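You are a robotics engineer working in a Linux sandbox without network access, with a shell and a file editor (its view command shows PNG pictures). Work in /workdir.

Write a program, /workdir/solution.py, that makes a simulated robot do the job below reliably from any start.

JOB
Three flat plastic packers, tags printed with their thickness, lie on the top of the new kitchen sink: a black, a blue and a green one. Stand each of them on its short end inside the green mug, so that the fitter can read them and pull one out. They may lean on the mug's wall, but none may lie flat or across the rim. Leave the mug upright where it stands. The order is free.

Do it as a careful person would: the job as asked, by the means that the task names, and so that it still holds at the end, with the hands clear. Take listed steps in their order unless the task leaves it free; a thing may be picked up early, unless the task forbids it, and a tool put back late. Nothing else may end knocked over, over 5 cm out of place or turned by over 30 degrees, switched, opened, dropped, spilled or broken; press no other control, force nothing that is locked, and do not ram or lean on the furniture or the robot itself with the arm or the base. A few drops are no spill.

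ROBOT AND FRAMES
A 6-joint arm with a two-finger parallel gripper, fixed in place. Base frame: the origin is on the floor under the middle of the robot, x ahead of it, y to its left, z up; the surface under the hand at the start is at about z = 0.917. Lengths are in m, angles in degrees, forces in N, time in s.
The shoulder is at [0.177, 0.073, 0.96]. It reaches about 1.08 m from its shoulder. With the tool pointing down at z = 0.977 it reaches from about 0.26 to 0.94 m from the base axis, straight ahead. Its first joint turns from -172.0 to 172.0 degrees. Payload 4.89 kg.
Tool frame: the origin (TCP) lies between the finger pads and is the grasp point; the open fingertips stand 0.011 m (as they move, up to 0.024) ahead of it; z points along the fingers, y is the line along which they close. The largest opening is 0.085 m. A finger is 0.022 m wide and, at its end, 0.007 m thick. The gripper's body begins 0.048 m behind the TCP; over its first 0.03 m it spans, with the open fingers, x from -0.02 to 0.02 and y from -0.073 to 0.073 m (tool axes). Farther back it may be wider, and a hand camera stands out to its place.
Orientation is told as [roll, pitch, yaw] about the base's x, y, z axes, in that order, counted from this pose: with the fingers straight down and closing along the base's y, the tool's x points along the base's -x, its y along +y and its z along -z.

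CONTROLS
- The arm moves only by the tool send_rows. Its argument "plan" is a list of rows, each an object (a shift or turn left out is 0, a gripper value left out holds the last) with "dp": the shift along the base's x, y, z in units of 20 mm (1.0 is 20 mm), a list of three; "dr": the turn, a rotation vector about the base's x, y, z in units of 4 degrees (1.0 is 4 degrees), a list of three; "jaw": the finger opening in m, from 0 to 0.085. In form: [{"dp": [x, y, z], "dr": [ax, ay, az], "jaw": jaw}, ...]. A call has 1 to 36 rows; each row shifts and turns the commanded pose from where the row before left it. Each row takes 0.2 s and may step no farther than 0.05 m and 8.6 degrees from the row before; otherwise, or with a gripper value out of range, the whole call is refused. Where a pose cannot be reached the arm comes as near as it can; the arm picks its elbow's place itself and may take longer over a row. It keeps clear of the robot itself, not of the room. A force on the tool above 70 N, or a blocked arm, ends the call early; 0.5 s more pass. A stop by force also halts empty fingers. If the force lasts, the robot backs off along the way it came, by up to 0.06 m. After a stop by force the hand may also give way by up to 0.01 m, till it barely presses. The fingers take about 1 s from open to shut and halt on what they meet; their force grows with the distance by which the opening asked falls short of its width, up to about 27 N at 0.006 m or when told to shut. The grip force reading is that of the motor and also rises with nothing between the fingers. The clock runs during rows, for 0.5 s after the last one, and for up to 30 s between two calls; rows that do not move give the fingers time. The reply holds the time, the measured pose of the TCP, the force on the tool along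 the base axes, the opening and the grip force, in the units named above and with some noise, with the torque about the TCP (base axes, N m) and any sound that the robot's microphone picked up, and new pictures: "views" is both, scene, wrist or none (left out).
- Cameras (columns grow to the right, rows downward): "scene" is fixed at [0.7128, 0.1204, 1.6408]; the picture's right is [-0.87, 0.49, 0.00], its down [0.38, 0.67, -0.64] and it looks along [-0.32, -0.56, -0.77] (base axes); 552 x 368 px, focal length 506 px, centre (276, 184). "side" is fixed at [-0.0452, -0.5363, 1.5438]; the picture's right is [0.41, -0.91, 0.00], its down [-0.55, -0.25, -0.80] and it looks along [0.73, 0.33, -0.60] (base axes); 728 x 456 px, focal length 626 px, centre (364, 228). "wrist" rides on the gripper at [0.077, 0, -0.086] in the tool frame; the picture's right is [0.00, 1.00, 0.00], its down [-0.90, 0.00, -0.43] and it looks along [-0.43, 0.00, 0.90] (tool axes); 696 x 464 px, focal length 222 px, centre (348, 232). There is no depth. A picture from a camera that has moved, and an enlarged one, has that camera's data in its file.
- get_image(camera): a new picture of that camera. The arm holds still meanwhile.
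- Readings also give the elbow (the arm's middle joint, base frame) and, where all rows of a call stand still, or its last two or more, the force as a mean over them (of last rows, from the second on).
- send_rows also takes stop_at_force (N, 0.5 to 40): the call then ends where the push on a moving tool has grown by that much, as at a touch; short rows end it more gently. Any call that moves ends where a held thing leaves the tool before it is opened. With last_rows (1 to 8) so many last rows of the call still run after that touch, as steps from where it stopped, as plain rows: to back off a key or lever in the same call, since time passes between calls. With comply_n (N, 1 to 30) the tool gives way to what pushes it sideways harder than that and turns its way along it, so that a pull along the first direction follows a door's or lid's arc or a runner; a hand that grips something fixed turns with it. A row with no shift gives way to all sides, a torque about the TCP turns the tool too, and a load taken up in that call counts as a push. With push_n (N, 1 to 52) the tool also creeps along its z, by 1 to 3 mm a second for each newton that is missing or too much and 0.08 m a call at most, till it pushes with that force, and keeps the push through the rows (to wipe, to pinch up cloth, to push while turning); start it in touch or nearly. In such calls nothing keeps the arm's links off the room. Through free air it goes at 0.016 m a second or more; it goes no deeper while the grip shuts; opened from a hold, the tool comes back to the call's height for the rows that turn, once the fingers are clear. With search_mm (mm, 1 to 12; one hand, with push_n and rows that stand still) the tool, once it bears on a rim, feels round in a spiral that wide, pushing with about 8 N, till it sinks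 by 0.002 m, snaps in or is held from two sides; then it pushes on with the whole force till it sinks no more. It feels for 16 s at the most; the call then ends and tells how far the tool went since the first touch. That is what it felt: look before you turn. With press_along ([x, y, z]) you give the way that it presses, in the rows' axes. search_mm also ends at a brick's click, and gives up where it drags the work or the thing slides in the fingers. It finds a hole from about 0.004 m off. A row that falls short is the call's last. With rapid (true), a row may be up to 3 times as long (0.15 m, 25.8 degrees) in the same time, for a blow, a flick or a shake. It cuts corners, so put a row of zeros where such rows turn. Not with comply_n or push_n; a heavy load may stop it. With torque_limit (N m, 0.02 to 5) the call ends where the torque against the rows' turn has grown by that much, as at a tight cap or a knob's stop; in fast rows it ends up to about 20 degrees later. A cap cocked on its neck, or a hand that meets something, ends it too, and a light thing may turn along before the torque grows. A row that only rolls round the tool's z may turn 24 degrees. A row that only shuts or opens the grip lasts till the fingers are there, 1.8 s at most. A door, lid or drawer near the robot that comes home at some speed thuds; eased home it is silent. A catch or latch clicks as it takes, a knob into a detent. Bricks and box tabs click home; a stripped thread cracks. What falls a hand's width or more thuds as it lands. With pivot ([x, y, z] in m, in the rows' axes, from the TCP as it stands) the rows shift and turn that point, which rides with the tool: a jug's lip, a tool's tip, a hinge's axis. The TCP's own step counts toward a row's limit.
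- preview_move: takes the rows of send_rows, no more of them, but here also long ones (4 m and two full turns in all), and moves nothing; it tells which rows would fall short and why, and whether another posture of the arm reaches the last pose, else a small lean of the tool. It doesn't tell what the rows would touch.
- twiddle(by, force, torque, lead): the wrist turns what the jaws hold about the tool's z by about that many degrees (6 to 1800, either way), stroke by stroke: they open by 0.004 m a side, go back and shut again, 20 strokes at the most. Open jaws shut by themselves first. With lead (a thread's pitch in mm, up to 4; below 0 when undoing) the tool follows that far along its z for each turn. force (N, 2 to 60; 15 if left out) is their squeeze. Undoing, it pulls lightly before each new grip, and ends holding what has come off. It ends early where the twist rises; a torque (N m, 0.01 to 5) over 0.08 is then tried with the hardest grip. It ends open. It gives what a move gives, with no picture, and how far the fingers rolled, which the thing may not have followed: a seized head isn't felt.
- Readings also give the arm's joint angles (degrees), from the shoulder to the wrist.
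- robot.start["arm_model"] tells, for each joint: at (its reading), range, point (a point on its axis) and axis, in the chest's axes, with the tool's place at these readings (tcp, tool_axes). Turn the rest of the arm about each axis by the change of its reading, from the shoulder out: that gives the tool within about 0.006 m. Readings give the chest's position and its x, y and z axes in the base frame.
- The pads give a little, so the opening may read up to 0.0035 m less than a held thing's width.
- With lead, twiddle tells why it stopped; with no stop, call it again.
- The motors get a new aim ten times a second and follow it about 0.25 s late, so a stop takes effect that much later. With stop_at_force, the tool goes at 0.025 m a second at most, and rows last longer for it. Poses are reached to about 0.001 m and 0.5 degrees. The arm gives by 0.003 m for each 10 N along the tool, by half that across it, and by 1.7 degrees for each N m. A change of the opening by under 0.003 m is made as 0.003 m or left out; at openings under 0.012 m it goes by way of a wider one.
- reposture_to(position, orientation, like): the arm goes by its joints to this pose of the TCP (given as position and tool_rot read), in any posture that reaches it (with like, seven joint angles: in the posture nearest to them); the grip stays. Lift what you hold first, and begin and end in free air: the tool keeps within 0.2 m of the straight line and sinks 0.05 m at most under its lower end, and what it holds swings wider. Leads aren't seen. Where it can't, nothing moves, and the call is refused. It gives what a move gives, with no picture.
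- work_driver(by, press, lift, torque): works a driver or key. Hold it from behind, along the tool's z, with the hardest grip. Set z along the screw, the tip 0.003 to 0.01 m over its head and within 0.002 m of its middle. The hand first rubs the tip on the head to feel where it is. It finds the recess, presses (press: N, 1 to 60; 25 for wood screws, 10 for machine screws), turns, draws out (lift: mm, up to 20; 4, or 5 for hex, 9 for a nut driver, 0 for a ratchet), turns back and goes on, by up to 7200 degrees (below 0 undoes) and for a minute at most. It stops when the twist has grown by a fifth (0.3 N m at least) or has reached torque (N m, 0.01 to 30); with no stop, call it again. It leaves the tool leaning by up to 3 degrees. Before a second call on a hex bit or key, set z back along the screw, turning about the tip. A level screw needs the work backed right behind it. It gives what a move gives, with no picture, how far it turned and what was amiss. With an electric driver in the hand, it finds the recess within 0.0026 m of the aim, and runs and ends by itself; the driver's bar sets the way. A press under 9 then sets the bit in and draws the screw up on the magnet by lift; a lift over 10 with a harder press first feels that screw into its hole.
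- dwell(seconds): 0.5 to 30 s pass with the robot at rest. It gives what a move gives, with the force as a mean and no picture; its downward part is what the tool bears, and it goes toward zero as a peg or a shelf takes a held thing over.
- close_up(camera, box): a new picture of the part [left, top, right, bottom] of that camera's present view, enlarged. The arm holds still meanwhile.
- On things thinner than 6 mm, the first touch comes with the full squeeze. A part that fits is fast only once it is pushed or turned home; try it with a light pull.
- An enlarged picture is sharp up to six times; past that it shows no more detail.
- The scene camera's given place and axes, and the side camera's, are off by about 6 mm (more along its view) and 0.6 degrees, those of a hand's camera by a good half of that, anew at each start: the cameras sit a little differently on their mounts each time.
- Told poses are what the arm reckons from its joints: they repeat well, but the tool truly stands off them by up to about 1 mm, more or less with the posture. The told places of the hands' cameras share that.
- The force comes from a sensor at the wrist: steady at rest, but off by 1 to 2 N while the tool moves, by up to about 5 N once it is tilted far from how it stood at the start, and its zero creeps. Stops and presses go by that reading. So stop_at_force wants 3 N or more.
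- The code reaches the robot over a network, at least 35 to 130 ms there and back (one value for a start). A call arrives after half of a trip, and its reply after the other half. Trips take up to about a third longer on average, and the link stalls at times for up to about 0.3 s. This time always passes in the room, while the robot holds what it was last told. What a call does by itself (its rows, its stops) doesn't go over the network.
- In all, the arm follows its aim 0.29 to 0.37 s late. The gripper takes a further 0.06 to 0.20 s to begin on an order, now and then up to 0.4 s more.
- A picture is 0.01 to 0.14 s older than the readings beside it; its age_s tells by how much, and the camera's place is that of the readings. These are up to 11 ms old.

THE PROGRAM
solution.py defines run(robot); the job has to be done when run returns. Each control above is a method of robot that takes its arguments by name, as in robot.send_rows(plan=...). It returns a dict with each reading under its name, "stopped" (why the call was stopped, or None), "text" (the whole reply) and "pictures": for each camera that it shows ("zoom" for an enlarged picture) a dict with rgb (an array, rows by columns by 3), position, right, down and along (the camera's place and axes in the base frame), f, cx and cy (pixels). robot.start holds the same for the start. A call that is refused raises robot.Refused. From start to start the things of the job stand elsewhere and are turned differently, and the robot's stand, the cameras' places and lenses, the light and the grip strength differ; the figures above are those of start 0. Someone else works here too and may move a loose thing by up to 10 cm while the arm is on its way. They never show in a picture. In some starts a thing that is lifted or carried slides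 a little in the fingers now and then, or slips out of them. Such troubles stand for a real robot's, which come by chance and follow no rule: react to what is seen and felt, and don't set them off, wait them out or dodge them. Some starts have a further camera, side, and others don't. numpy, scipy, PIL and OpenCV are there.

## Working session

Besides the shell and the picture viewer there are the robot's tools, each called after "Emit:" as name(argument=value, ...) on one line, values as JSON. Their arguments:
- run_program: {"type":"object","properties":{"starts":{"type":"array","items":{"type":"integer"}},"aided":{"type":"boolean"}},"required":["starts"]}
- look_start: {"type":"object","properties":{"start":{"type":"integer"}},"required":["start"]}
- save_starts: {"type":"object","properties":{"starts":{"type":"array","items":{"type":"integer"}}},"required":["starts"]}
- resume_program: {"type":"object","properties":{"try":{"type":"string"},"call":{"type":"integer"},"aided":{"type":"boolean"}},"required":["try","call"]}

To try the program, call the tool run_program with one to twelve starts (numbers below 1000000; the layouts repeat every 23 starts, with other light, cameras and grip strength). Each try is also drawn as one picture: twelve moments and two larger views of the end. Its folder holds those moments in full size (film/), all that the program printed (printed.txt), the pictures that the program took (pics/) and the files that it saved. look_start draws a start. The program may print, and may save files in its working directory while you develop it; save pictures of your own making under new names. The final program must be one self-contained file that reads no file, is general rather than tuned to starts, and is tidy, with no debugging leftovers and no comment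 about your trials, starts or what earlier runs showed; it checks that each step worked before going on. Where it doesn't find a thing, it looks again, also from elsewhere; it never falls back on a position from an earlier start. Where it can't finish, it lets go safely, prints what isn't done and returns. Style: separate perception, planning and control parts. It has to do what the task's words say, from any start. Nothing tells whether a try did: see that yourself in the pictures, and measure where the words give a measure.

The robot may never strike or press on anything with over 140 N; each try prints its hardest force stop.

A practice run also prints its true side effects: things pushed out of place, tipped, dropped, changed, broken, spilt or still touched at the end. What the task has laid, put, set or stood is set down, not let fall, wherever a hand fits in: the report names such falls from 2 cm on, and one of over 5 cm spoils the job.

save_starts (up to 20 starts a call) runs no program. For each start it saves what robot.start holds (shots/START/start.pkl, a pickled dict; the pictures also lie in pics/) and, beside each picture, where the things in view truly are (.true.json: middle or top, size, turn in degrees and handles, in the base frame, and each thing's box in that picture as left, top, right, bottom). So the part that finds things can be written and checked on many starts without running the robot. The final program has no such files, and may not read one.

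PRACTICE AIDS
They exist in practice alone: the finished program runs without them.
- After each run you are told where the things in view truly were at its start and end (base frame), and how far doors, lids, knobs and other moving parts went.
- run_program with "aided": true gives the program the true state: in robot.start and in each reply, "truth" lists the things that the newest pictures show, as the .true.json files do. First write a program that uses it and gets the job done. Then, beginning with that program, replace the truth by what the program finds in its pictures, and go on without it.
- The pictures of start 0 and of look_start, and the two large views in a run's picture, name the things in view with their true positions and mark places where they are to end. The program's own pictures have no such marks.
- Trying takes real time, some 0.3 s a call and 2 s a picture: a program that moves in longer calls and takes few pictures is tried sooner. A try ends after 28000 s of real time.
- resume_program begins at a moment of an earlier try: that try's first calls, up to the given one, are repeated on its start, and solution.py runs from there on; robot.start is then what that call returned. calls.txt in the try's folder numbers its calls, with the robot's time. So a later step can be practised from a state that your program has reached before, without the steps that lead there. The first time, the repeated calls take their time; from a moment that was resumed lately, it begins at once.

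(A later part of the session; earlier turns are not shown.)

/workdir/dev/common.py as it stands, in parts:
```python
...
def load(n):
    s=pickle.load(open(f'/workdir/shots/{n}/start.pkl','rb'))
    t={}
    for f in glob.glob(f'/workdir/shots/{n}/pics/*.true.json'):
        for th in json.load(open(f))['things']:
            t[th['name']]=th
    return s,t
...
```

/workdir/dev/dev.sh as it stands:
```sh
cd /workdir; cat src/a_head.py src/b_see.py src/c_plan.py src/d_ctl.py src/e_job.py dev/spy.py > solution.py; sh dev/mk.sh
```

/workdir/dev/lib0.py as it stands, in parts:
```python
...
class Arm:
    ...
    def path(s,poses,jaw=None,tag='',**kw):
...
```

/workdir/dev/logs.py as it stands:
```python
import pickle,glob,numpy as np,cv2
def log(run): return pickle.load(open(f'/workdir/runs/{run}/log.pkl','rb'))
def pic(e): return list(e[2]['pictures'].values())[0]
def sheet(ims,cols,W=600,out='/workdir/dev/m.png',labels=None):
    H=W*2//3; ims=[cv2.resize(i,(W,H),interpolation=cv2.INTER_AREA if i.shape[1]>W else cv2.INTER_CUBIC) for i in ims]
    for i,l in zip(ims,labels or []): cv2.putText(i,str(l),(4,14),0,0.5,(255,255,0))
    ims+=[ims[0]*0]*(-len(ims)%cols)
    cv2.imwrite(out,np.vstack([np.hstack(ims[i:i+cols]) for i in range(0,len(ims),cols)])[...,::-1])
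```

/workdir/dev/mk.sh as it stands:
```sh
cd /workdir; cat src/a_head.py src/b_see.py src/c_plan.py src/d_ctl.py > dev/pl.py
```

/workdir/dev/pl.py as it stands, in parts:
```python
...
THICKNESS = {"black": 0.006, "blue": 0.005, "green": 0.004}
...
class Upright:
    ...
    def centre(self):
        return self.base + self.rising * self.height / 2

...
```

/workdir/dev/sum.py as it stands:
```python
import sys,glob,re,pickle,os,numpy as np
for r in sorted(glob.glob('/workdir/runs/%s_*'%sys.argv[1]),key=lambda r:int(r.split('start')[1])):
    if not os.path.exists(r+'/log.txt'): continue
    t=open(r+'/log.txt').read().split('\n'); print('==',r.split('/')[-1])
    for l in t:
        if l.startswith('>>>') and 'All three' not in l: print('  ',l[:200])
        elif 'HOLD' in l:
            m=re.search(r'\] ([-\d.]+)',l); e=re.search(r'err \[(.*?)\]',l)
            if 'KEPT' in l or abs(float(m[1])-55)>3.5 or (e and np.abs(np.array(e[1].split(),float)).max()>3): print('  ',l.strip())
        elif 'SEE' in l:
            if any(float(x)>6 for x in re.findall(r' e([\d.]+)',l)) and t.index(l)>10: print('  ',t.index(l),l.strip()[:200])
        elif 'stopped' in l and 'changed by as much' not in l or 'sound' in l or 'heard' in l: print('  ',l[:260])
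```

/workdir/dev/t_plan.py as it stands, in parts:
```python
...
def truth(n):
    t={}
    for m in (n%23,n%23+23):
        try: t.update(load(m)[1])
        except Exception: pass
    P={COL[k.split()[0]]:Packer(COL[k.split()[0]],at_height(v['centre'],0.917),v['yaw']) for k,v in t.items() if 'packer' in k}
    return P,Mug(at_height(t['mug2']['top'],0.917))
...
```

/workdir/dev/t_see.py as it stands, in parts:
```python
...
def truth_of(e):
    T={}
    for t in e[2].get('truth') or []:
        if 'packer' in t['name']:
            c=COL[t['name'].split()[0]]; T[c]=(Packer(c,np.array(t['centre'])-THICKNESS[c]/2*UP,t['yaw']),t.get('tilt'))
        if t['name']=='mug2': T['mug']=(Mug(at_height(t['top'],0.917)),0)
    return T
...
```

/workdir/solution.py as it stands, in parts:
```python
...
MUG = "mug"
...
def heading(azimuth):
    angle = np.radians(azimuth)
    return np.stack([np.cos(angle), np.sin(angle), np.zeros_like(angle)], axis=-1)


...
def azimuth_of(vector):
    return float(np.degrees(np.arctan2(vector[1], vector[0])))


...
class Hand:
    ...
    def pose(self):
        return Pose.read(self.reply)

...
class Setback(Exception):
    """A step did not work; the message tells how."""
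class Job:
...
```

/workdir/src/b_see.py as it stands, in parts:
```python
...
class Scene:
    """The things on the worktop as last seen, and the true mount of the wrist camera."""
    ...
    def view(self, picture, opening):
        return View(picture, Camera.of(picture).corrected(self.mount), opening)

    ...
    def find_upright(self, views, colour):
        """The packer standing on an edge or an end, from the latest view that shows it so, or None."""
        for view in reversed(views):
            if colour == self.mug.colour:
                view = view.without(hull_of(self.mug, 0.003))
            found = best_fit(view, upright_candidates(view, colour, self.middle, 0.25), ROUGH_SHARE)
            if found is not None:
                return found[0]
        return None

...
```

```bash
cd /workdir && sed -i 's/self.middle, 0.25), ROUGH_SHARE)/self.middle, 0.25), SURE_SHARE)/' src/b_see.py && sh dev/mk.sh && cat > dev/t_u.py <<'EOF'
import sys; sys.path.insert(0,'/workdir/dev')
from t_see import *
from common import load
from t_plan import truth
n=0
for r in sorted(os.listdir('runs')):
    if r[:3]!=sys.argv[1]: continue
    L=log(r); m=pickle.load(open(f'/workdir/runs/{r}/mount.pkl','rb')); sc=Scene(load(0)[0]); sc.mount=m
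    P,mug=truth(int(r.split('start')[1])); sc.middle=np.mean([p.centre for p in P.values()],0); sc.things['mug']=mug; seen=set()
    for k,e in enumerate(L):
        key=tuple(np.round(e[1]['position'],2))
        if 'wrist' not in e[2]['pictures'] or not('account' in e[0] or 'survey' in e[0]) or key in seen: continue
        seen.add(key); T=truth_of(e)
        for c in THICKNESS:
            n+=1; u=sc.find_upright([sc.view(pic(e),0.085)],c)
            if u: print(r,k,e[0][-32:],c,u.centre.round(3),u.height,round(u.lean),c in T and T[c][0].centre,flush=True)
print(n)
EOF
(python3 dev/t_u.py 009 > /tmp/u9.txt &  python3 dev/t_u.py 008 > /tmp/u8.txt; wait); cat /tmp/u8.txt /tmp/u9.txt
```

```text
008_start12 0 survey/overview/look_from/look black [ 0.564 -0.442  0.931] 0.028 -8 [ 0.576 -0.452  0.917]
008_start12 0 survey/overview/look_from/look green [ 0.544 -0.312  0.93 ] 0.028 17 [ 0.552 -0.316  0.917]
008_start12 2 survey/look_from/look green [ 0.547 -0.313  0.928] 0.028 35 [ 0.552 -0.316  0.917]
008_start13 0 survey/overview/look_from/look black [ 0.532 -0.373  0.93 ] 0.028 -22 [ 0.549 -0.384  0.917]
008_start13 2 survey/look_from/look green [ 0.435 -0.259  0.928] 0.028 -40 [ 0.434 -0.257  0.917]
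008_start13 11 _missing/overview/look_from/look black [ 0.533 -0.374  0.93 ] 0.028 -20 [ 0.549 -0.384  0.917]
008_start14 0 survey/overview/look_from/look black [ 0.583 -0.379  0.93 ] 0.028 -17 [ 0.595 -0.392  0.917]
008_start14 1 survey/look_from/look black [ 0.586 -0.384  0.931] 0.028 6 [ 0.595 -0.392  0.917]
008_start14 13 _missing/overview/look_from/look black [ 0.583 -0.379  0.931] 0.028 -15 [ 0.595 -0.392  0.917]
008_start16 0 survey/overview/look_from/look blue [ 0.575 -0.192  0.93 ] 0.028 23 [ 0.581  -0.199   0.9165]
008_start17 0 survey/overview/look_from/look blue [ 0.457 -0.38   0.931] 0.028 14 [ 0.462  -0.39    0.9165]
008_start18 0 survey/overview/look_from/look black [ 0.51  -0.393  0.931] 0.028 -13 [ 0.524 -0.401  0.917]
008_start18 0 survey/overview/look_from/look blue [ 0.468 -0.329  0.931] 0.028 10 [ 0.474  -0.336   0.9165]
008_start18 1 survey/look_from/look green [ 0.474 -0.262  0.927] 0.028 -46 [ 0.475 -0.258  0.917]
008_start18 2 survey/look_from/look black [ 0.518 -0.396  0.93 ] 0.028 24 [ 0.524 -0.401  0.917]
008_start18 18 _missing/overview/look_from/look black [ 0.511 -0.377  0.931] 0.028 -10 [ 0.521 -0.387  0.917]
008_start19 0 survey/overview/look_from/look green [ 0.518 -0.353  0.931] 0.028 14 [ 0.527 -0.358  0.917]
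008_start19 1 survey/look_from/look black [ 0.611 -0.31   0.929] 0.028 34 [ 0.615 -0.306  0.917]
008_start2 1 survey/look_from/look blue [ 0.714 -0.521  0.931] 0.028 1 [ 0.501  -0.264   0.9165]
008_start2 2 survey/look_from/look green [ 0.452 -0.194  0.929] 0.028 -30 [ 0.45  -0.189  0.917]
008_start21 0 survey/overview/look_from/look black [ 0.641 -0.337  0.93 ] 0.028 -15 [ 0.655 -0.346  0.917]
008_start21 1 survey/look_from/look black [ 0.645 -0.339  0.931] 0.028 7 [ 0.655 -0.346  0.917]
008_start21 1 survey/look_from/look blue [ 0.499 -0.406  0.929] 0.028 -33 [ 0.499  -0.411   0.9165]
008_start21 2 survey/look_from/look black [ 0.649 -0.342  0.929] 0.028 30 [ 0.655 -0.346  0.917]
008_start21 9 _missing/overview/look_from/look black [ 0.642 -0.336  0.931] 0.028 -15 [ 0.655 -0.346  0.917]
008_start21 18 _missing/overview/look_from/look black [ 0.641 -0.336  0.931] 0.028 -14 [ 0.655 -0.346  0.917]
008_start22 1 survey/look_from/look green [ 0.485 -0.275  0.929] 0.028 -30 [ 0.486 -0.271  0.917]
008_start3 0 survey/overview/look_from/look blue [ 0.486 -0.339  0.92 ] 0.028 -79 [ 0.487  -0.343   0.9165]
008_start4 0 survey/overview/look_from/look black [ 0.396 -0.292  0.931] 0.028 15 [ 0.404 -0.299  0.917]
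008_start4 0 survey/overview/look_from/look blue [ 0.431 -0.358  0.931] 0.028 -6 [ 0.439  -0.371   0.9165]
144
009_start0 2 survey/look_from/look green [ 0.561 -0.27   0.929] 0.028 27 [ 0.565 -0.265  0.917]
009_start0 8 _missing/overview/look_from/look green [ 0.629 -0.317  0.931] 0.028 -2 [ 0.629 -0.319  0.929]
009_start1 0 survey/overview/look_from/look black [ 0.535 -0.512  0.93 ] 0.028 -22 [ 0.552 -0.522  0.917]
009_start1 1 survey/look_from/look black [ 0.546 -0.518  0.929] 0.028 30 [ 0.552 -0.522  0.917]
009_start1 10 _missing/overview/look_from/look green [ 0.546 -0.465  0.931] 0.028 3 [ 0.557 -0.472  0.92 ]
009_start1 53 ssing/look_around/look_from/look black [ 0.298 -0.189  0.967] 0.1 1 [0.766 0.01  0.751]
009_start10 0 survey/overview/look_from/look blue [ 0.516 -0.418  0.931] 0.028 -1 [ 0.523  -0.429   0.9165]
009_start10 1 survey/look_from/look blue [ 0.518 -0.424  0.93 ] 0.028 24 [ 0.523  -0.429   0.9165]
009_start10 6 _missing/overview/look_from/look blue [ 0.516 -0.418  0.931] 0.028 -3 [ 0.523  -0.429   0.9165]
009_start12 0 survey/overview/look_from/look black [ 0.564 -0.442  0.931] 0.028 -8 [ 0.576 -0.452  0.917]
009_start12 0 survey/overview/look_from/look green [ 0.544 -0.312  0.93 ] 0.028 18 [ 0.552 -0.316  0.917]
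009_start12 2 survey/look_from/look green [ 0.547 -0.313  0.929] 0.028 34 [ 0.552 -0.316  0.917]
009_start16 0 survey/overview/look_from/look blue [ 0.575 -0.192  0.93 ] 0.028 23 [ 0.581  -0.199   0.9165]
009_start16 4 _missing/overview/look_from/look blue [ 0.575 -0.191  0.93 ] 0.028 18 [ 0.581  -0.199   0.9165]
009_start17 0 survey/overview/look_from/look blue [ 0.457 -0.38   0.931] 0.028 13 [ 0.462  -0.39    0.9165]
009_start17 8 _missing/overview/look_from/look black [ 0.543 -0.483  0.919] 0.028 80 [ 0.541 -0.479  0.917]
009_start17 8 _missing/overview/look_from/look blue [ 0.456 -0.38   0.931] 0.028 11 [ 0.462  -0.39    0.9165]
009_start19 0 survey/overview/look_from/look green [ 0.518 -0.353  0.931] 0.028 14 [ 0.527 -0.358  0.917]
009_start19 1 survey/look_from/look black [ 0.611 -0.31   0.929] 0.028 34 [ 0.615 -0.306  0.917]
009_start2 0 survey/overview/look_from/look blue [ 0.492 -0.258  0.931] 0.028 8 [ 0.501  -0.264   0.9165]
009_start2 2 survey/look_from/look green [ 0.452 -0.194  0.929] 0.028 -31 [ 0.45  -0.189  0.917]
009_start21 0 survey/overview/look_from/look black [ 0.641 -0.336  0.931] 0.028 -13 [ 0.655 -0.346  0.917]
009_start21 1 survey/look_from/look black [ 0.645 -0.339  0.931] 0.028 7 [ 0.655 -0.346  0.917]
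009_start21 1 survey/look_from/look blue [ 0.499 -0.406  0.929] 0.028 -33 [ 0.499  -0.411   0.9165]
009_start21 2 survey/look_from/look black [ 0.649 -0.342  0.929] 0.028 30 [ 0.655 -0.346  0.917]
009_start21 2 survey/look_from/look green [ 0.484 -0.233  0.926] 0.028 -50 [ 0.483 -0.231  0.917]
009_start21 10 _missing/overview/look_from/look black [ 0.641 -0.336  0.931] 0.028 -15 [ 0.655 -0.346  0.917]
009_start21 22 _missing/overview/look_from/look black [ 0.641 -0.336  0.931] 0.028 -15 [ 0.655 -0.346  0.917]
009_start21 22 _missing/overview/look_from/look blue [ 0.744 -0.422  0.931] 0.028 -8 [ 0.693  -0.434   0.9165]
009_start21 34 _missing/overview/look_from/look blue [ 0.743 -0.421  0.931] 0.028 -8 [ 0.693  -0.434   0.9165]
009_start22 1 survey/look_from/look green [ 0.485 -0.275  0.929] 0.028 -30 [ 0.486 -0.271  0.917]
009_start22 9 _missing/overview/look_from/look green [ 0.567 -0.522  0.93 ] 0.028 -21 [ 0.576 -0.529  0.923]
009_start4 0 survey/overview/look_from/look black [ 0.396 -0.292  0.931] 0.028 15 [ 0.404 -0.299  0.917]
009_start4 0 survey/overview/look_from/look blue [ 0.431 -0.358  0.931] 0.028 -5 [ 0.439  -0.371   0.9165]
009_start4 2 survey/look_from/look green [ 0.509 -0.26   0.928] 0.028 38 [ 0.514 -0.257  0.917]
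009_start4 8 _missing/overview/look_from/look black [ 0.396 -0.293  0.93 ] 0.028 20 [ 0.404 -0.299  0.917]
009_start4 8 _missing/overview/look_from/look blue [ 0.431 -0.358  0.931] 0.028 -2 [ 0.439  -0.371   0.9165]
009_start4 8 _missing/overview/look_from/look green [ 0.477 -0.405  0.931] 0.028 -15 [ 0.489 -0.419  0.917]
261
```

```bash
cd /workdir && cat > dev/trouble.py <<'EOF'

# test harness: a mug that is not where it is believed, and forced put-downs
_carry=Job.carry; _done=set()
def _carry2(self):
    c=self.hold.colour; first=c not in _done; _done.add(c)
    rng=np.random.default_rng(int(abs(self.hand.pose.position[0])*1e4))
    if first and c=='green':
        m=self.scene.mug; self.scene.things[MUG]=replace(m,centre=m.centre+rng.uniform(0.03,0.09)*heading(azimuth_of(m.centre)+180+rng.uniform(-100,100)))
    if first and c=='black': raise Setback('TEST low put-down')
    _carry(self)
    if first and c=='blue': raise Setback('TEST high put-down')
Job.carry=_carry2
EOF
sh dev/dev.sh; cat dev/trouble.py >> solution.py; python3 -c "import solution"
```

```text
(no output)
```

Emit:
run_program(starts=[24,26,27,28,30,31], aided=true)

```text
start 24: the program ran to its end; ended at 379 s after 167 calls; force stops 0; side effects: none; picture: runs/017_start24/film.png
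truly, at the start (base frame, m): six millimetre packer middle [0.552, -0.522, 0.92], turned -124.0 degrees; five millimetre packer middle [0.46, -0.358, 0.919], turned -36.0 degrees; four millimetre packer middle [0.518, -0.297, 0.919], turned 137.0 degrees; mug middle [0.679, -0.438, 0.964], turned -23.0 degrees
truly, at the end (base frame, m): six millimetre packer middle [0.667, -0.431, 0.972], turned -29.0 degrees; mug2 top [0.663, -0.429, 0.924], turned -24.0 degrees; five millimetre packer middle [0.673, -0.437, 0.972], turned -29.0 degrees; four millimetre packer middle [0.683, -0.435, 0.973], turned -28.0 degrees; mug middle [0.679, -0.436, 0.964], turned -24.0 degrees
26.4 Setback (green): it is not where it was
133.3 Setback (blue): TEST high put-down
304.6 Setback (black): TEST low put-down
379.3 All three packers stand in the mug.

start 26: the program ran to its end; ended at 348 s after 163 calls; force stops 0; side effects: none; picture: runs/017_start26/film.png
truly, at the start (base frame, m): six millimetre packer middle [0.532, -0.286, 0.92], turned 130.0 degrees; mug2 top [0.617, -0.512, 0.924], turned -36.0 degrees; five millimetre packer middle [0.487, -0.343, 0.919], turned 103.0 degrees; four millimetre packer middle [0.518, -0.208, 0.919], turned 140.0 degrees; mug middle [0.631, -0.523, 0.964], turned -36.0 degrees
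truly, at the end (base frame, m): six millimetre packer middle [0.62, -0.515, 0.972], turned 144.0 degrees; mug2 top [0.617, -0.512, 0.924], turned -36.0 degrees; five millimetre packer middle [0.628, -0.519, 0.972], turned 144.0 degrees; four millimetre packer middle [0.632, -0.523, 0.973], turned 144.0 degrees; mug middle [0.631, -0.523, 0.964], turned -36.0 degrees
90.0 Setback (blue): it slipped out of the fingers
137.5 Setback (blue): TEST high put-down
241.7 Setback (black): it slipped out of the fingers
273.7 Setback (black): TEST low put-down
347.9 All three packers stand in the mug.

start 27: the program ran to its end; ended at 277 s after 145 calls; force stops 0; side effects: none; picture: runs/017_start27/film.png
truly, at the start (base frame, m): six millimetre packer middle [0.404, -0.299, 0.92], turned -126.0 degrees; mug2 top [0.621, -0.434, 0.924], turned 174.0 degrees; five millimetre packer middle [0.439, -0.371, 0.919], turned -154.0 degrees; four millimetre packer middle [0.514, -0.257, 0.919], turned 139.0 degrees; mug middle [0.603, -0.432, 0.964], turned 174.0 degrees
truly, at the end (base frame, m): six millimetre packer middle [0.624, -0.436, 0.972], turned -33.0 degrees; mug2 top [0.621, -0.434, 0.924], turned 174.0 degrees; five millimetre packer middle [0.631, -0.442, 0.972], turned 147.0 degrees; four millimetre packer middle [0.636, -0.445, 0.972], turned 147.0 degrees; mug middle [0.603, -0.432, 0.964], turned 174.0 degrees
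38.3 Setback (green): it slipped out of the fingers
120.2 Setback (blue): TEST high put-down
206.9 Setback (black): TEST low put-down
276.7 All three packers stand in the mug.

start 28: the program ran to its end; ended at 339 s after 134 calls; force stops 0; side effects: none; picture: runs/017_start28/film.png
truly, at the start (base frame, m): six millimetre packer middle [0.574, -0.413, 0.92], turned -43.0 degrees; mug2 top [0.654, -0.515, 0.924], turned -102.0 degrees; five millimetre packer middle [0.714, -0.399, 0.919], turned 119.0 degrees; four millimetre packer middle [0.595, -0.344, 0.919], turned 140.0 degrees; mug middle [0.65, -0.533, 0.964], turned -102.0 degrees
truly, at the end (base frame, m): six millimetre packer middle [0.662, -0.521, 0.973], turned 141.0 degrees; mug2 top [0.654, -0.513, 0.924], turned -102.0 degrees; five millimetre packer middle [0.637, -0.501, 0.973], turned 139.0 degrees; four millimetre packer middle [0.671, -0.522, 0.973], turned -28.0 degrees; mug middle [0.65, -0.531, 0.964], turned -102.0 degrees
117.1 Setback (blue): TEST high put-down
166.9 Setback (black): TEST low put-down
338.5 All three packers stand in the mug.

start 30: the program ran to its end; ended at 338 s after 145 calls; force stops 0; side effects: none; picture: runs/017_start30/film.png
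truly, at the start (base frame, m): six millimetre packer middle [0.758, -0.43, 0.92], turned -73.0 degrees; five millimetre packer middle [0.569, -0.31, 0.919], turned 47.0 degrees; four millimetre packer middle [0.46, -0.298, 0.919], turned 158.0 degrees; mug middle [0.601, -0.518, 0.964], turned -59.0 degrees
truly, at the end (base frame, m): six millimetre packer middle [0.594, -0.503, 0.971], turned 141.0 degrees; mug2 top [0.592, -0.503, 0.924], turned -59.0 degrees; five millimetre packer middle [0.602, -0.509, 0.972], turned -39.0 degrees; four millimetre packer middle [0.607, -0.516, 0.973], turned 141.0 degrees; mug middle [0.601, -0.518, 0.964], turned -59.0 degrees
126.7 Setback (blue): TEST high put-down
231.3 Setback (black): TEST low put-down
338.1 All three packers stand in the mug.

start 31: the program ran to its end; ended at 278 s after 134 calls; force stops 0; side effects: none; picture: runs/017_start31/film.png
truly, at the start (base frame, m): six millimetre packer middle [0.645, -0.407, 0.92], turned 130.0 degrees; mug2 top [0.763, -0.501, 0.924], turned -111.0 degrees; five millimetre packer middle [0.579, -0.266, 0.919], turned -86.0 degrees; four millimetre packer middle [0.479, -0.25, 0.919], turned -145.0 degrees; mug middle [0.757, -0.518, 0.964], turned -111.0 degrees
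truly, at the end (base frame, m): six millimetre packer middle [0.766, -0.504, 0.972], turned -31.0 degrees; mug2 top [0.763, -0.501, 0.924], turned -111.0 degrees; five millimetre packer middle [0.775, -0.507, 0.972], turned 148.0 degrees; four millimetre packer middle [0.778, -0.511, 0.972], turned 148.0 degrees; mug middle [0.757, -0.518, 0.964], turned -111.0 degrees
92.7 Setback (blue): stopped in row 11: the held thing left the tool; the commanded pose is now the measured one
172.3 Setback (black): TEST low put-down
278.2 All three packers stand in the mug.
```

```bash
cd /workdir && python3 dev/sum.py 017 | cut -c1-220; grep -v 'picture\|SEE' runs/017_start28/log.txt | sed -n '60,140p' | cut -c1-200
```

```text
== 017_start24
   >>> Setback (green): it is not where it was
   >>> Setback (blue): TEST high put-down
   >>> Setback (black): TEST low put-down
== 017_start26
   42 pick send_ 5 90.0 [0.478, -0.3003, 0.9681] [0.3, 35.3, 102.9] F [0.9, -0.8, -0.8] w 0.02 0.2 stopped in row 5: the held thing left the tool; the commanded pose is now the measured one 
   >>> Setback (blue): it slipped out of the fingers
   >>> Setback (blue): TEST high put-down
   110 pick send_ 5 241.7 [0.5604, -0.3203, 0.9687] [0.4, 35.3, -49.7] F [-1.5, -0.9, -0.3] w 0.0203 0.1 stopped in row 5: the held thing left the tool; the commanded pose is now the measured one 
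   >>> Setback (black): it slipped out of the fingers
   >>> Setback (black): TEST low put-down
== 017_start27
   17 pick send_ 5 38.3 [0.5427, -0.282, 0.9681] [-0.2, 24.6, -40.9] F [0.7, 0.7, -0.1] w 0.0199 0.3 stopped in row 5: the held thing left the tool; the commanded pose is now the measured one 
   >>> Setback (green): it slipped out of the fingers
   HOLD  [24.2  0.4 41.9] 63.5 sk-0.2 err [-0.1  0.5 -0.6] tilt 1 vs 1.2
   48 SEE mug(old)[ 0.5954 -0.3918] e49.4
   HOLD  [26.2  0.  43.1] 63.2 sk-0.0 err [ 0.1 -0.4 -1.6] tilt 89 vs 90.6
   HOLD  [26.3  0.1 43.5] 62.9 sk0.1 err [ 0.9 -0.3 -1.2] tilt 89 vs 90.5
   HOLD  [26.2  0.1 43.6] 63.0 sk0.2 err [ 0.9 -0.7 -0.8] tilt 88 vs 89.8
   >>> Setback (blue): TEST high put-down
   >>> Setback (black): TEST low put-down
== 017_start28
   >>> Setback (blue): TEST high put-down
   >>> Setback (black): TEST low put-down
== 017_start30
   12 SEE mug[ 0.594  -0.4969] e6.4; green[ 0.4634 -0.2944]157.9 e5.0; blue[ 0.5716 -0.3057]46.7 e5.0; black[ 0.7595 -0.4253]107.2 e4.9
   15 SEE mug(old)[ 0.594  -0.4969] e6.4; green[ 0.4601 -0.3038]157.8 e5.8; blue[ 0.5684 -0.3152]46.7 e5.2; black[ 0.7586 -0.4362]107.7 e6.2
   >>> Setback (blue): TEST high put-down
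   >>> Setback (black): TEST low put-down
== 017_start31
   26 SEE mug(old)[ 0.7103 -0.4798] e56.8
   HOLD  [19.2 -1.3 49.5] 50.4 sk-0.6 err [-1.1 -0.7  0.4] tilt 94 vs 94.5
   HOLD  [19.1 -1.1 49.8] 50.7 sk-0.3 err [ 0.3 -0.9 -0. ] tilt 91 vs 90.6
   HOLD KEPT [21.2  0.9 47.4] 54.8 sk-0.2 err [ 0.5 -0.9 -0.7] tilt 0 vs 0.0
   46 _carry2/carry send_ 22 92.7 [0.5803, -0.3192, 1.0185] [0.4, -0.1, -42.5] F [0.2, -0.5, 0.1] w 0.0204 0.1 stopped in row 11: the held thing left the tool; the commanded pose is now the measured one 
   >>> Setback (blue): stopped in row 11: the held thing left the tool; the commanded pose is now the measured one
   >>> Setback (black): TEST low put-down
   HOLD  [20.  -1.3 50.4] 50.0 sk-0.1 err [-0.2 -0.4 -0.1] tilt 94 vs 94.5
   HOLD  [19.9 -1.3 50.6] 50.1 sk-0.0 err [-0.2 -1.   0.3] tilt 90 vs 90.1
      HOLD  [20.8 -0.3 47.1] 54.4 sk0.0 err [ 1.3 -0.7 -1. ] tilt 0 vs 0.4
>>> Setback (black): TEST low put-down
72 recover dwell 0 168.1 [0.5431, -0.3835, 0.9684] [-0.1, 35.2, 136.4] F [0.3, 0.5, -0.4] w 0.0281 32.8  
73 recover/put_down send_ 5 169.8 [0.5424, -0.3839, 1.0175] [-0.1, 35.2, 136.4] F [0.3, 0.2, -0.5] w 0.0281 33.0  
74 recover/put_down send_ 36 176.1 [0.5417, -0.3837, 0.943] [-0.1, 35.2, 136.4] F [0.4, 0.6, 0.6] w 0.0281 33.1 stopped in row 28: the force on the tool changed by as much as was asked; the commanded 
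75 recover/put_down send_ 1 177.4 [0.5417, -0.3837, 0.9431] [-0.1, 35.2, 136.4] F [0.5, 0.4, 0.3] w 0.0374 0.1  
76 recover/put_down send_ 6 179.3 [0.5421, -0.3838, 0.9776] [-0.1, 35.2, 136.4] F [0.1, 0.4, -0.3] w 0.0378 0.0  
77 account_for_missing/overview/look_from send_ 36 187.8 [0.4125, -0.1821, 1.1075] [0.3, -19.6, -76.5] F [-0.3, 0.6, -0.4] w 0.0846 0.1  
78 account_for_missing/overview/look_from send_ 5 189.5 [0.5008, -0.2222, 1.1064] [0.1, -20.0, -76.5] F [0.1, 0.6, -0.4] w 0.0846 0.1  
80 account_for_missing/look_closer/look_from send_ 34 198.8 [0.5653, -0.3726, 1.0581] [0.2, 9.8, 34.7] F [0.2, 0.6, 0.0] w 0.0846 0.0  
82 account_for_missing/look_into_mug/look_from send_ 36 207.7 [0.521, -0.4112, 1.1078] [0.0, -49.9, -38.6] F [-0.1, 0.5, -0.4] w 0.0846 0.0  
83 account_for_missing/look_into_mug/look_from send_ 5 209.4 [0.5964, -0.4701, 1.1069] [0.0, -50.0, -38.1] F [0.3, 0.5, 0.0] w 0.0846 0.1  
85 slide_aside send_ 11 216.5 [0.5723, -0.4147, 0.9826] [0.0, 0.0, -43.8] F [0.4, -0.3, 0.5] w 0.0382 0.1  
87 slide_aside send_ 1 218.8 [0.5723, -0.4148, 0.9826] [0.0, -0.1, -43.8] F [0.4, -0.4, 0.5] w 0.0125 0.2  
88 slide_aside send_ 21 223.5 [0.5722, -0.414, 0.9471] [0.0, 0.0, -43.8] F [0.7, -0.4, 1.0] w 0.0125 0.1 stopped in row 21: the force on the tool changed by as much as was asked; the commanded pose no
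89 slide_aside send_ 18 227.8 [0.6233, -0.3849, 0.9471] [-0.2, 0.0, -18.9] F [-1.8, -1.0, 6.1] w 0.0121 0.1  
90 slide_aside send_ 6 229.8 [0.624, -0.3841, 0.9796] [-0.1, 0.0, -18.9] F [0.6, 0.2, -0.7] w 0.0125 0.1  
91 account_for_missing/overview/look_from send_ 20 234.7 [0.5008, -0.2217, 1.1073] [0.0, -20.0, -76.0] F [0.5, 0.1, -0.7] w 0.085 0.1  
93 account_for_missing/look_closer/look_from send_ 34 244.1 [0.5761, -0.3271, 1.0571] [0.2, 9.9, 37.7] F [0.6, 0.2, 0.0] w 0.085 0.1  
95 account_for_missing/look_into_mug/look_from send_ 36 252.8 [0.5411, -0.4262, 1.1068] [-0.4, -49.7, -37.6] F [0.0, 0.2, -0.2] w 0.085 0.0  
96 account_for_missing/look_into_mug/look_from send_ 4 254.4 [0.5958, -0.4692, 1.1069] [0.0, -50.1, -38.5] F [0.5, 0.3, 0.0] w 0.085 0.0  
98 pick send_ 32 265.9 [0.579, -0.3735, 0.9784] [0.0, 34.8, 160.4] F [0.1, -0.5, 0.6] w 0.0382 0.1  
100 pick send_ 2 267.8 [0.5799, -0.3745, 0.967] [0.0, 34.8, 160.4] F [0.3, -0.2, 0.6] w 0.0382 0.2  
101 pick send_ 8 270.1 [0.5812, -0.3754, 0.9471] [-0.2, 35.2, 160.3] F [0.1, -0.4, 0.6] w 0.0382 0.0  
103 pick send_ 13 273.5 [0.5808, -0.3754, 0.9421] [0.0, 35.3, 160.3] F [0.1, -0.2, 0.7] w 0.0382 0.2 stopped in row 10: the force on the tool changed by as much as was asked; the commanded pose now li
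104 pick dwell 0 274.5 [0.5809, -0.3754, 0.9421] [0.0, 35.3, 160.3] F [0.3, 0.1, 0.3] w 0.0382 0.1  
105 pick send_ 2 275.6 [0.5811, -0.3744, 0.9432] [0.2, 34.7, 160.3] F [0.5, -0.7, 0.2] w 0.0382 0.0  
106 pick send_ 1 277.9 [0.5811, -0.3745, 0.9433] [0.2, 34.8, 160.3] F [0.5, -0.9, 0.0] w 0.0281 33.2  
107 pick dwell 0 278.9 [0.5811, -0.3745, 0.9433] [0.2, 34.8, 160.3] F [0.2, -0.8, 0.2] w 0.0281 32.9  
108 pick send_ 5 280.6 [0.5811, -0.3745, 0.9679] [0.2, 34.7, 160.3] F [-0.1, -0.4, -0.7] w 0.0281 32.9  
      HOLD  [20.7 -0.6 47.3] 54.3 sk0.5 err [ 0.7  0.2 -1.2] tilt 0 vs 1.0
110 _carry2/carry send_ 36 288.7 [0.6182, -0.3682, 1.0406] [-0.1, -36.1, -40.8] F [0.8, -0.1, 0.5] w 0.0281 32.8  
111 _carry2/carry send_ 4 290.3 [0.606, -0.3587, 1.0362] [0.0, -54.2, -40.8] F [0.6, 0.1, -0.1] w 0.0281 32.9  
      HOLD  [20.7 -0.6 47.2] 54.5 sk0.5 err [ 0.2 -0.3 -0.2] tilt 89 vs 89.7
113 _carry2/carry send_ 11 293.3 [0.6333, -0.4961, 1.1264] [0.5, -54.5, -41.2] F [0.8, 0.7, 0.2] w 0.0281 32.8  
      HOLD  [20.7 -0.6 47.3] 54.6 sk0.4 err [ 0.7 -0.9 -0.9] tilt 89 vs 89.9
115 stand/lower send_ 3 294.8 [0.646, -0.5051, 1.1264] [-0.2, -54.9, -41.2] F [-0.1, 0.2, -0.1] w 0.0281 33.2  
116 stand/lower send_ 27 300.9 [0.6495, -0.5071, 1.029] [-0.1, -44.5, -40.4] F [0.2, 0.1, 0.6] w 0.0281 33.3  
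117 stand/lower send_ 16 304.2 [0.6471, -0.507, 1.0208] [-0.1, -44.6, -40.9] F [1.2, -0.3, 1.4] w 0.0281 33.3 stopped in row 13: the force on the tool changed by as much as was asked; the commanded po
118 stand send_ 1 306.0 [0.6471, -0.507, 1.0208] [-0.1, -44.6, -40.9] F [0.7, 0.1, 0.5] w 0.0339 0.1  
119 stand dwell 0 307.0 [0.6471, -0.507, 1.0208] [-0.1, -44.6, -40.9] F [0.7, 0.2, 0.7] w 0.0339 0.1  
120 stand send_ 7 309.2 [0.6287, -0.4905, 1.0553] [-0.1, -44.5, -40.9] F [0.5, 0.2, -0.4] w 0.0339 0.0  
121 stand send_ 6 311.1 [0.6192, -0.4821, 1.116] [0.2, -54.9, -41.2] F [0.7, 0.1, 0.0] w 0.085 0.0  
123 account_for_missing/overview/look_from send_ 20 316.3 [0.502, -0.223, 1.1076] [0.0, -19.8, -76.3] F [0.2, 0.0, 0.0] w 0.085 0.1  
125 account_for_missing/look_into_mug/look_from send_ 19 321.7 [0.599, -0.4704, 1.1069] [0.2, -49.9, -38.2] F [0.1, 0.2, 0.2] w 0.085 0.1  
131 worktop_is_clear/look_into_mug/look_from send_ 8 333.5 [0.5835, -0.5213, 1.1067] [0.3, -50.4, 6.8] F [0.4, -1.0, 0.1] w 0.085 0.1  
133 worktop_is_clear/overview/look_from send_ 15 338.5 [0.5008, -0.2216, 1.1071] [-0.3, -19.9, -76.1] F [0.9, 0.0, 0.2] w 0.085 0.0  
>>> All three packers stand in the mug.
mount [-0.00087202  0.00204743 -0.00050304 -0.00024107 -0.0019171   0.00291289]
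```

```bash
cd /workdir && grep -v 'picture' runs/017_start28/log.txt | grep -n 'stand\|SEE' | sed -n '12,32p' | cut -c1-220; python3 - <<'EOF'
import sys; sys.path.insert(0,'dev')
from logs import *
L=log('017_start28'); ks=[k for k,e in enumerate(L) if 'stand' in e[0] or 'into_mug' in e[0] or e[0].endswith('carry/check_hold')][-12:]
sheet([pic(L[k])['rgb'][:300,123:573] for k in ks],4,W=450,labels=[(k,L[k][0][-25:]) for k in ks])
EOF
```

```text
31:29 stand dwell 0 74.0 [0.6517, -0.5139, 1.0205] [-0.1, -47.2, -40.8] F [0.4, 0.2, 0.5] w 0.0339 0.0  
32:30 stand send_ 7 76.1 [0.6323, -0.4974, 1.0542] [-0.1, -47.2, -40.8] F [0.1, 0.3, -0.3] w 0.0339 0.1  
33:31 stand send_ 6 78.0 [0.6191, -0.4862, 1.1168] [-0.2, -54.0, -40.8] F [0.2, 0.3, -0.6] w 0.085 0.1  
34:      SEE mug[ 0.6542 -0.5152] e0.3
37:      SEE mug[ 0.654  -0.5152] e0.2; blue[ 0.7142 -0.4   ]118.5 e1.0; black(old)[ 0.5743 -0.4134]136.1 e0.5
40:      SEE mug[ 0.654  -0.5152] e0.2; blue[ 0.7144 -0.4001]118.5 e1.2; black[ 0.5773 -0.4143]136.1 e3.5
50:      SEE mug[ 0.654  -0.5152] e0.2
53:      SEE mug[ 0.6551 -0.5153] e1.1
62:      SEE mug[ 0.6551 -0.5153] e2.6; blue:LOST; black[ 0.5739 -0.4131]136.3 e0.1
64:      SEE mug[ 0.6532 -0.513 ] e0.8; blue:LOST; black(old)[ 0.5739 -0.4131]136.3 e0.1
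66:      SEE mug[ 0.6521 -0.5133] e1.9; blue:LOST; black[ 0.5745 -0.414 ]136.2 e1.1
69:      SEE mug(old)[ 0.6521 -0.5133] e1.9; blue:LOST; black[ 0.5746 -0.414 ]136.1 e1.2
85:      SEE mug[ 0.6521 -0.5133] e1.9; blue:LOST; black[ 0.5727 -0.4133]136.5 e0.4
87:      SEE mug[ 0.6508 -0.5135] e3.2; blue:LOST; black[ 0.5721 -0.4138]136.4 e1.2
90:      SEE mug[ 0.6531 -0.5126] e0.9; blue:LOST; black(old)[ 0.5721 -0.4138]136.4 e1.2
92:      SEE mug(old)[ 0.6531 -0.5126] e0.9; blue:LOST; black[ 0.5728 -0.4131]136.3 e0.2
98:      SEE mug[ 0.6531 -0.5126] e0.9; blue:LOST; black[ 0.6206 -0.3888]160.5 e1.7
100:      SEE mug[ 0.651  -0.5128] e3.0; blue:LOST; black[ 0.6204 -0.3891]160.4 e2.0
103:      SEE mug[ 0.653  -0.5128] e1.1; blue:LOST; black(old)[ 0.6204 -0.3891]160.4 e2.0
105:      SEE mug[ 0.6531 -0.5135] e1.0; blue:LOST; black[ 0.6222 -0.3896]160.3 e1.7
108:      SEE mug[ 0.6531 -0.5135] e1.0; blue:LOST; black[ 0.6221 -0.3896]160.3 e1.6
```

View /workdir/dev/m.png

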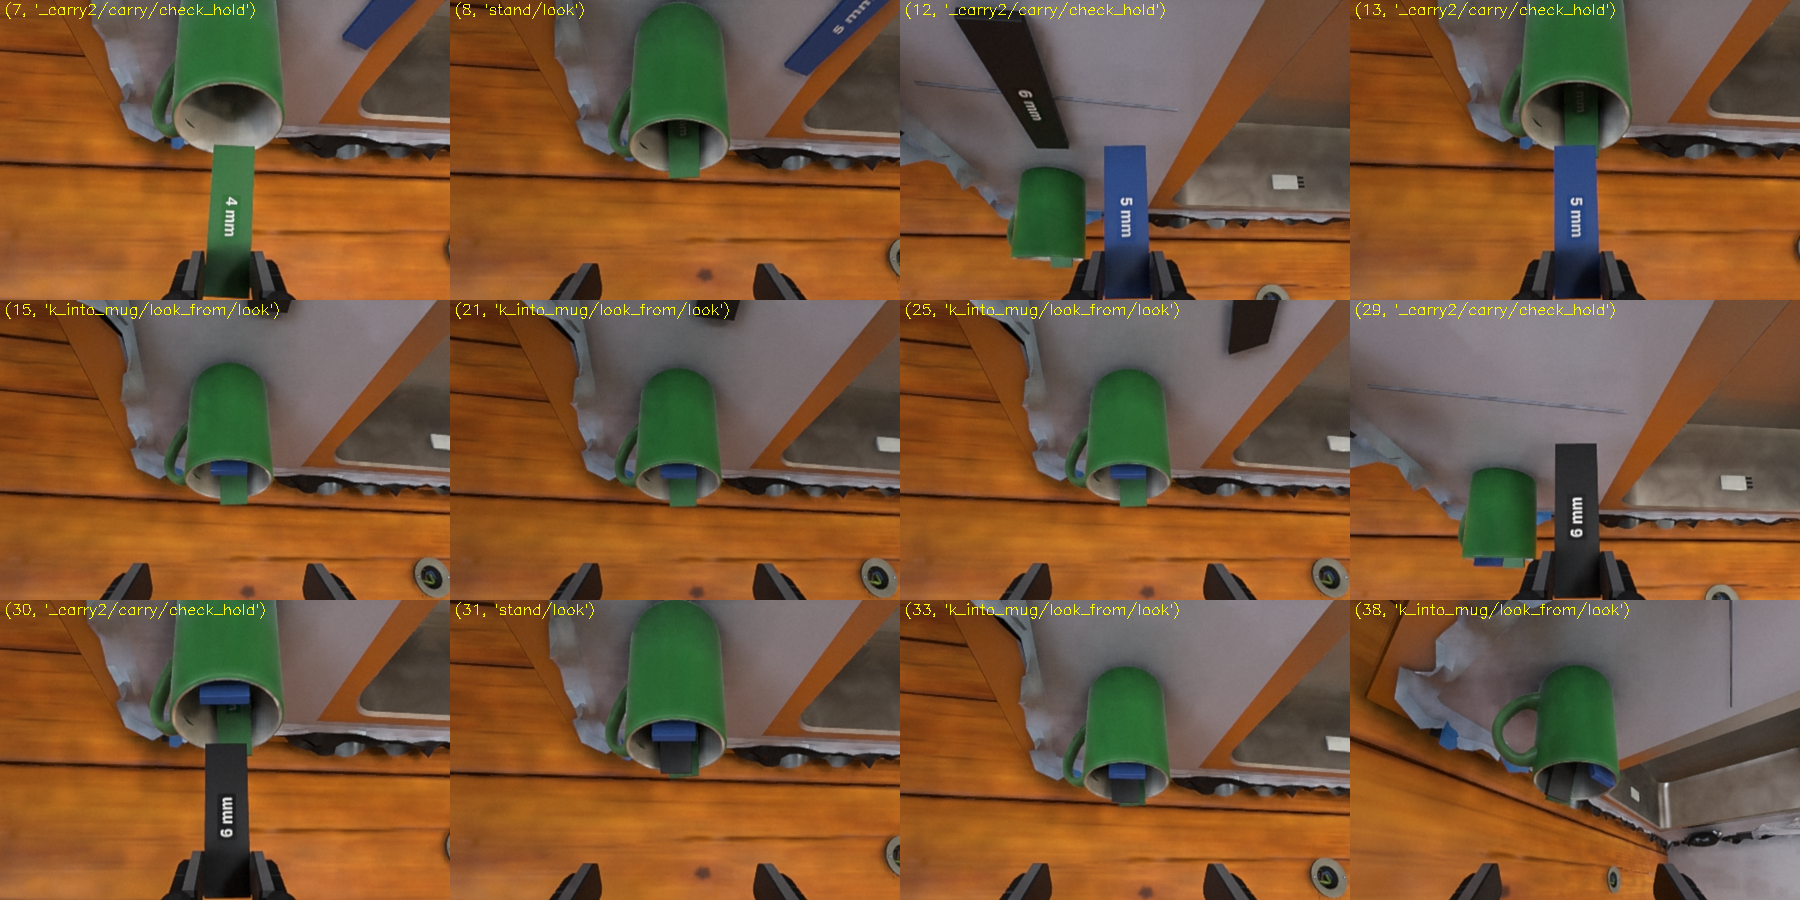

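```bash
cd /workdir && for r in 24 28 30; do echo == $r; grep -A7 'TEST high' runs/017_start$r/log.txt | cut -c1-190; done; grep -v 'picture' runs/017_start24/log.txt | grep  'SEE\|>>>\|slide_aside\|topple' | cut -c1-190 | sed -n '10,50p'
```

```text
== 24
>>> Setback (blue): TEST high put-down
57 recover dwell 0 134.5 [0.642, -0.4152, 1.1253] [-0.2, -54.4, -32.6] F [-0.7, -1.1, 2.2] w 0.0279 22.4  
58 recover/put_down send_ 28 141.0 [0.4999, -0.382, 1.0183] [0.1, 35.4, -32.5] F [-1.0, 0.7, -1.7] w 0.0279 22.3  
59 recover/put_down send_ 36 147.2 [0.4998, -0.3818, 0.9428] [0.1, 35.3, -32.5] F [0.1, 0.5, -1.4] w 0.0279 22.5 stopped in row 28: the force on the tool changed by as much as was asked; the
60 recover/put_down send_ 1 148.2 [0.4997, -0.3818, 0.9428] [0.1, 35.3, -32.5] F [-0.2, 0.7, -1.9] w 0.0381 0.0  
61 recover/put_down send_ 6 150.1 [0.5001, -0.3819, 0.978] [0.1, 35.3, -32.5] F [-0.5, 1.1, -1.9] w 0.0381 0.0  
62 account_for_missing/overview/look_from send_ 23 155.5 [0.4138, -0.3614, 1.1066] [0.2, -19.9, -15.5] F [0.1, 0.3, 0.3] w 0.0852 0.1  
63 account_for_missing/overview/look_from/look picture 16
== 28
>>> Setback (blue): TEST high put-down
51 recover dwell 0 118.3 [0.6347, -0.4969, 1.1264] [0.4, -53.8, -41.2] F [0.3, 1.1, -0.1] w 0.0281 33.1  
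52 recover/put_down send_ 36 126.3 [0.6349, -0.4968, 1.025] [0.4, -53.8, -41.2] F [0.5, 1.0, 0.2] w 0.0281 33.2  
53 recover/put_down send_ 17 127.5 [0.6348, -0.4977, 1.023] [-0.7, -53.7, -40.4] F [0.4, 0.5, 0.6] w 0.0281 33.4 stopped in row 3: the force on the tool changed by as much as was asked; the 
54 recover/put_down send_ 1 128.8 [0.6347, -0.4977, 1.0256] [-0.8, -53.9, -40.3] F [1.8, -0.1, 4.2] w 0.0374 0.0  
55 recover/put_down send_ 6 130.8 [0.6349, -0.497, 1.058] [-0.1, -53.6, -40.9] F [0.4, 0.6, -0.2] w 0.0378 0.1  
56 account_for_missing/overview/look_from send_ 14 134.7 [0.5008, -0.2225, 1.1079] [0.3, -20.2, -76.5] F [0.3, 0.1, 0.0] w 0.0846 0.0  
57 account_for_missing/overview/look_from/look picture 14
== 30
>>> Setback (blue): TEST high put-down
55 recover dwell 0 127.9 [0.5736, -0.4835, 1.1278] [-0.5, -54.0, -44.3] F [-1.6, 0.8, 0.2] w 0.0281 35.1  
56 recover/put_down send_ 29 134.5 [0.6144, -0.3096, 1.0191] [0.0, 34.9, 0.3] F [-0.6, 0.2, -0.6] w 0.0281 35.0  
57 recover/put_down send_ 36 140.9 [0.614, -0.3098, 0.9435] [0.0, 34.9, 0.3] F [-0.3, -0.2, 0.0] w 0.0281 34.9 stopped in row 28: the force on the tool changed by as much as was asked; the c
58 recover/put_down send_ 1 142.2 [0.614, -0.3098, 0.9435] [0.0, 34.9, 0.3] F [-0.2, -0.1, -0.4] w 0.0376 0.1  
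59 recover/put_down send_ 6 144.1 [0.6142, -0.3098, 0.9785] [0.0, 34.9, 0.3] F [-0.5, 0.3, -1.5] w 0.0376 0.0  
60 account_for_missing/overview/look_from send_ 31 151.2 [0.5, -0.2054, 1.1066] [-0.1, -20.0, -74.9] F [-1.1, 0.0, -0.2] w 0.0853 0.1  
61 account_for_missing/overview/look_from/look picture 19
      SEE mug[ 0.6635 -0.4297] e0.6
      SEE mug[ 0.6635 -0.4299] e0.5
      SEE mug(old)[ 0.6635 -0.4299] e0.5; blue[ 0.4618 -0.3577]143.3 e1.9; black[ 0.5537 -0.5228]55.2 e1.8
      SEE mug(old)[ 0.6635 -0.4299] e0.5; blue[ 0.4617 -0.3577]143.3 e1.7; black[ 0.5541 -0.5235]55.1 e2.6
      SEE mug[ 0.6635 -0.4299] e0.5
      SEE mug[ 0.6634 -0.4298] e0.5
>>> Setback (blue): TEST high put-down
      SEE mug[ 0.6634 -0.4298] e0.5; blue[ 0.4621 -0.3569]147.2 e1.1; black[ 0.5529 -0.522 ]55.2 e0.9
      SEE mug[ 0.6634 -0.4298] e0.5; blue[ 0.462 -0.357]147.2 e1.0; black[ 0.5528 -0.5225]55.3 e1.0
66 slide_aside send_ 8 164.6 [0.4616, -0.3571, 0.9812] [0.1, 0.0, 57.2] F [-0.3, 0.6, 0.0] w 0.0384 0.0  
      SEE mug[ 0.6634 -0.4298] e0.5; blue[ 0.4625 -0.3567]147.0 e1.5; black[ 0.5543 -0.5216]55.3 e2.3
68 slide_aside send_ 1 166.2 [0.4615, -0.3572, 0.9813] [0.1, 0.0, 57.2] F [-0.4, 0.6, 0.2] w 0.0123 0.2  
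69 slide_aside send_ 21 171.1 [0.4621, -0.3576, 0.9462] [0.1, 0.0, 57.2] F [0.3, 0.5, 0.2] w 0.0123 0.0 stopped in row 21: the force on the tool changed by as much as was asked; the commande
70 slide_aside send_ 19 175.6 [0.512, -0.3892, 0.9459] [0.1, 0.1, 32.3] F [-2.3, 1.6, 7.5] w 0.0123 0.1  
71 slide_aside send_ 6 177.5 [0.5126, -0.3898, 0.9784] [0.1, 0.1, 32.3] F [-0.2, 0.0, -0.9] w 0.0123 0.1  
      SEE mug[ 0.6634 -0.4298] e0.5; blue[ 0.5114 -0.3872]123.3 e1.6; black[ 0.5528 -0.522 ]55.0 e0.8
      SEE mug[ 0.6631 -0.4304] e0.4; blue[ 0.5113 -0.3875]123.4 e1.4; black[ 0.5531 -0.5224]55.4 e1.2
      SEE mug[ 0.6635 -0.4302] e0.6; blue[ 0.5116 -0.387 ]123.4 e1.8; black[ 0.5536 -0.5222]55.2 e1.6
      SEE mug[ 0.6635 -0.4302] e0.6; blue[ 0.5115 -0.3872]123.4 e1.7; black[ 0.5536 -0.5225]55.2 e1.7
      SEE mug[ 0.6635 -0.4302] e0.6
      SEE mug[ 0.6635 -0.4298] e0.5
      SEE mug[ 0.6638 -0.4284] e1.0
101 slide_aside send_ 12 239.8 [0.5537, -0.5228, 0.9822] [0.3, 0.2, -34.7] F [0.1, 0.6, -0.4] w 0.0375 0.2  
      SEE mug[ 0.6638 -0.4284] e1.0; black[ 0.5535 -0.5222]55.2 e1.5
103 slide_aside send_ 1 241.2 [0.5538, -0.5227, 0.9822] [0.3, 0.2, -34.7] F [0.0, 0.6, -0.2] w 0.0117 0.0  
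104 slide_aside send_ 21 246.0 [0.554, -0.5226, 0.9472] [0.0, -0.2, -34.7] F [0.1, -0.1, 0.2] w 0.0117 0.1 stopped in row 21: the force on the tool changed by as much as was asked; the comma
105 slide_aside send_ 18 250.3 [0.5355, -0.4656, 0.9469] [-0.2, -0.4, -9.8] F [0.9, -1.7, 6.4] w 0.0117 0.1  
106 slide_aside send_ 6 252.2 [0.5359, -0.465, 0.9792] [0.3, 0.0, -9.8] F [-0.3, 0.4, -0.7] w 0.0117 0.0  
      SEE mug[ 0.6638 -0.4284] e1.0; black[ 0.5353 -0.4701]79.3 e1.3
      SEE mug[ 0.6634 -0.4294] e0.6; black[ 0.5354 -0.4698]79.4 e1.4
111 slide_aside send_ 10 266.1 [0.5353, -0.47, 0.9824] [0.0, -0.4, -10.3] F [0.0, 0.3, 0.0] w 0.0384 0.0  
      SEE mug(old)[ 0.6634 -0.4294] e0.6; black[ 0.5355 -0.4698]79.4 e1.5
113 slide_aside send_ 1 267.6 [0.5353, -0.4699, 0.9824] [0.0, -0.4, -10.3] F [0.4, 0.2, 0.0] w 0.0117 0.0  
114 slide_aside send_ 21 272.4 [0.5353, -0.4703, 0.9471] [0.2, 0.3, -10.8] F [0.2, 0.4, 0.8] w 0.0117 0.0 stopped in row 21: the force on the tool changed by as much as was asked; the comman
115 slide_aside send_ 19 276.9 [0.5188, -0.4137, 0.947] [-0.1, 0.0, -10.8] F [1.2, -1.7, 6.4] w 0.0111 0.1  
116 slide_aside send_ 6 278.8 [0.5181, -0.4122, 0.9786] [-0.1, 0.0, -10.8] F [-0.5, 0.5, -0.9] w 0.0117 0.1  
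      SEE mug[ 0.6634 -0.4294] e0.6; black[ 0.519  -0.4141]79.1 e2.0
      SEE mug[ 0.6632 -0.429 ] e0.2; black[ 0.519 -0.414]79.4 e2.0
      SEE mug[ 0.6641 -0.4288] e1.1; black[ 0.5193 -0.4139]79.4 e2.3
      SEE mug[ 0.6641 -0.4288] e1.1; black[ 0.5192 -0.4137]79.3 e2.2
>>> Setback (black): TEST low put-down
```

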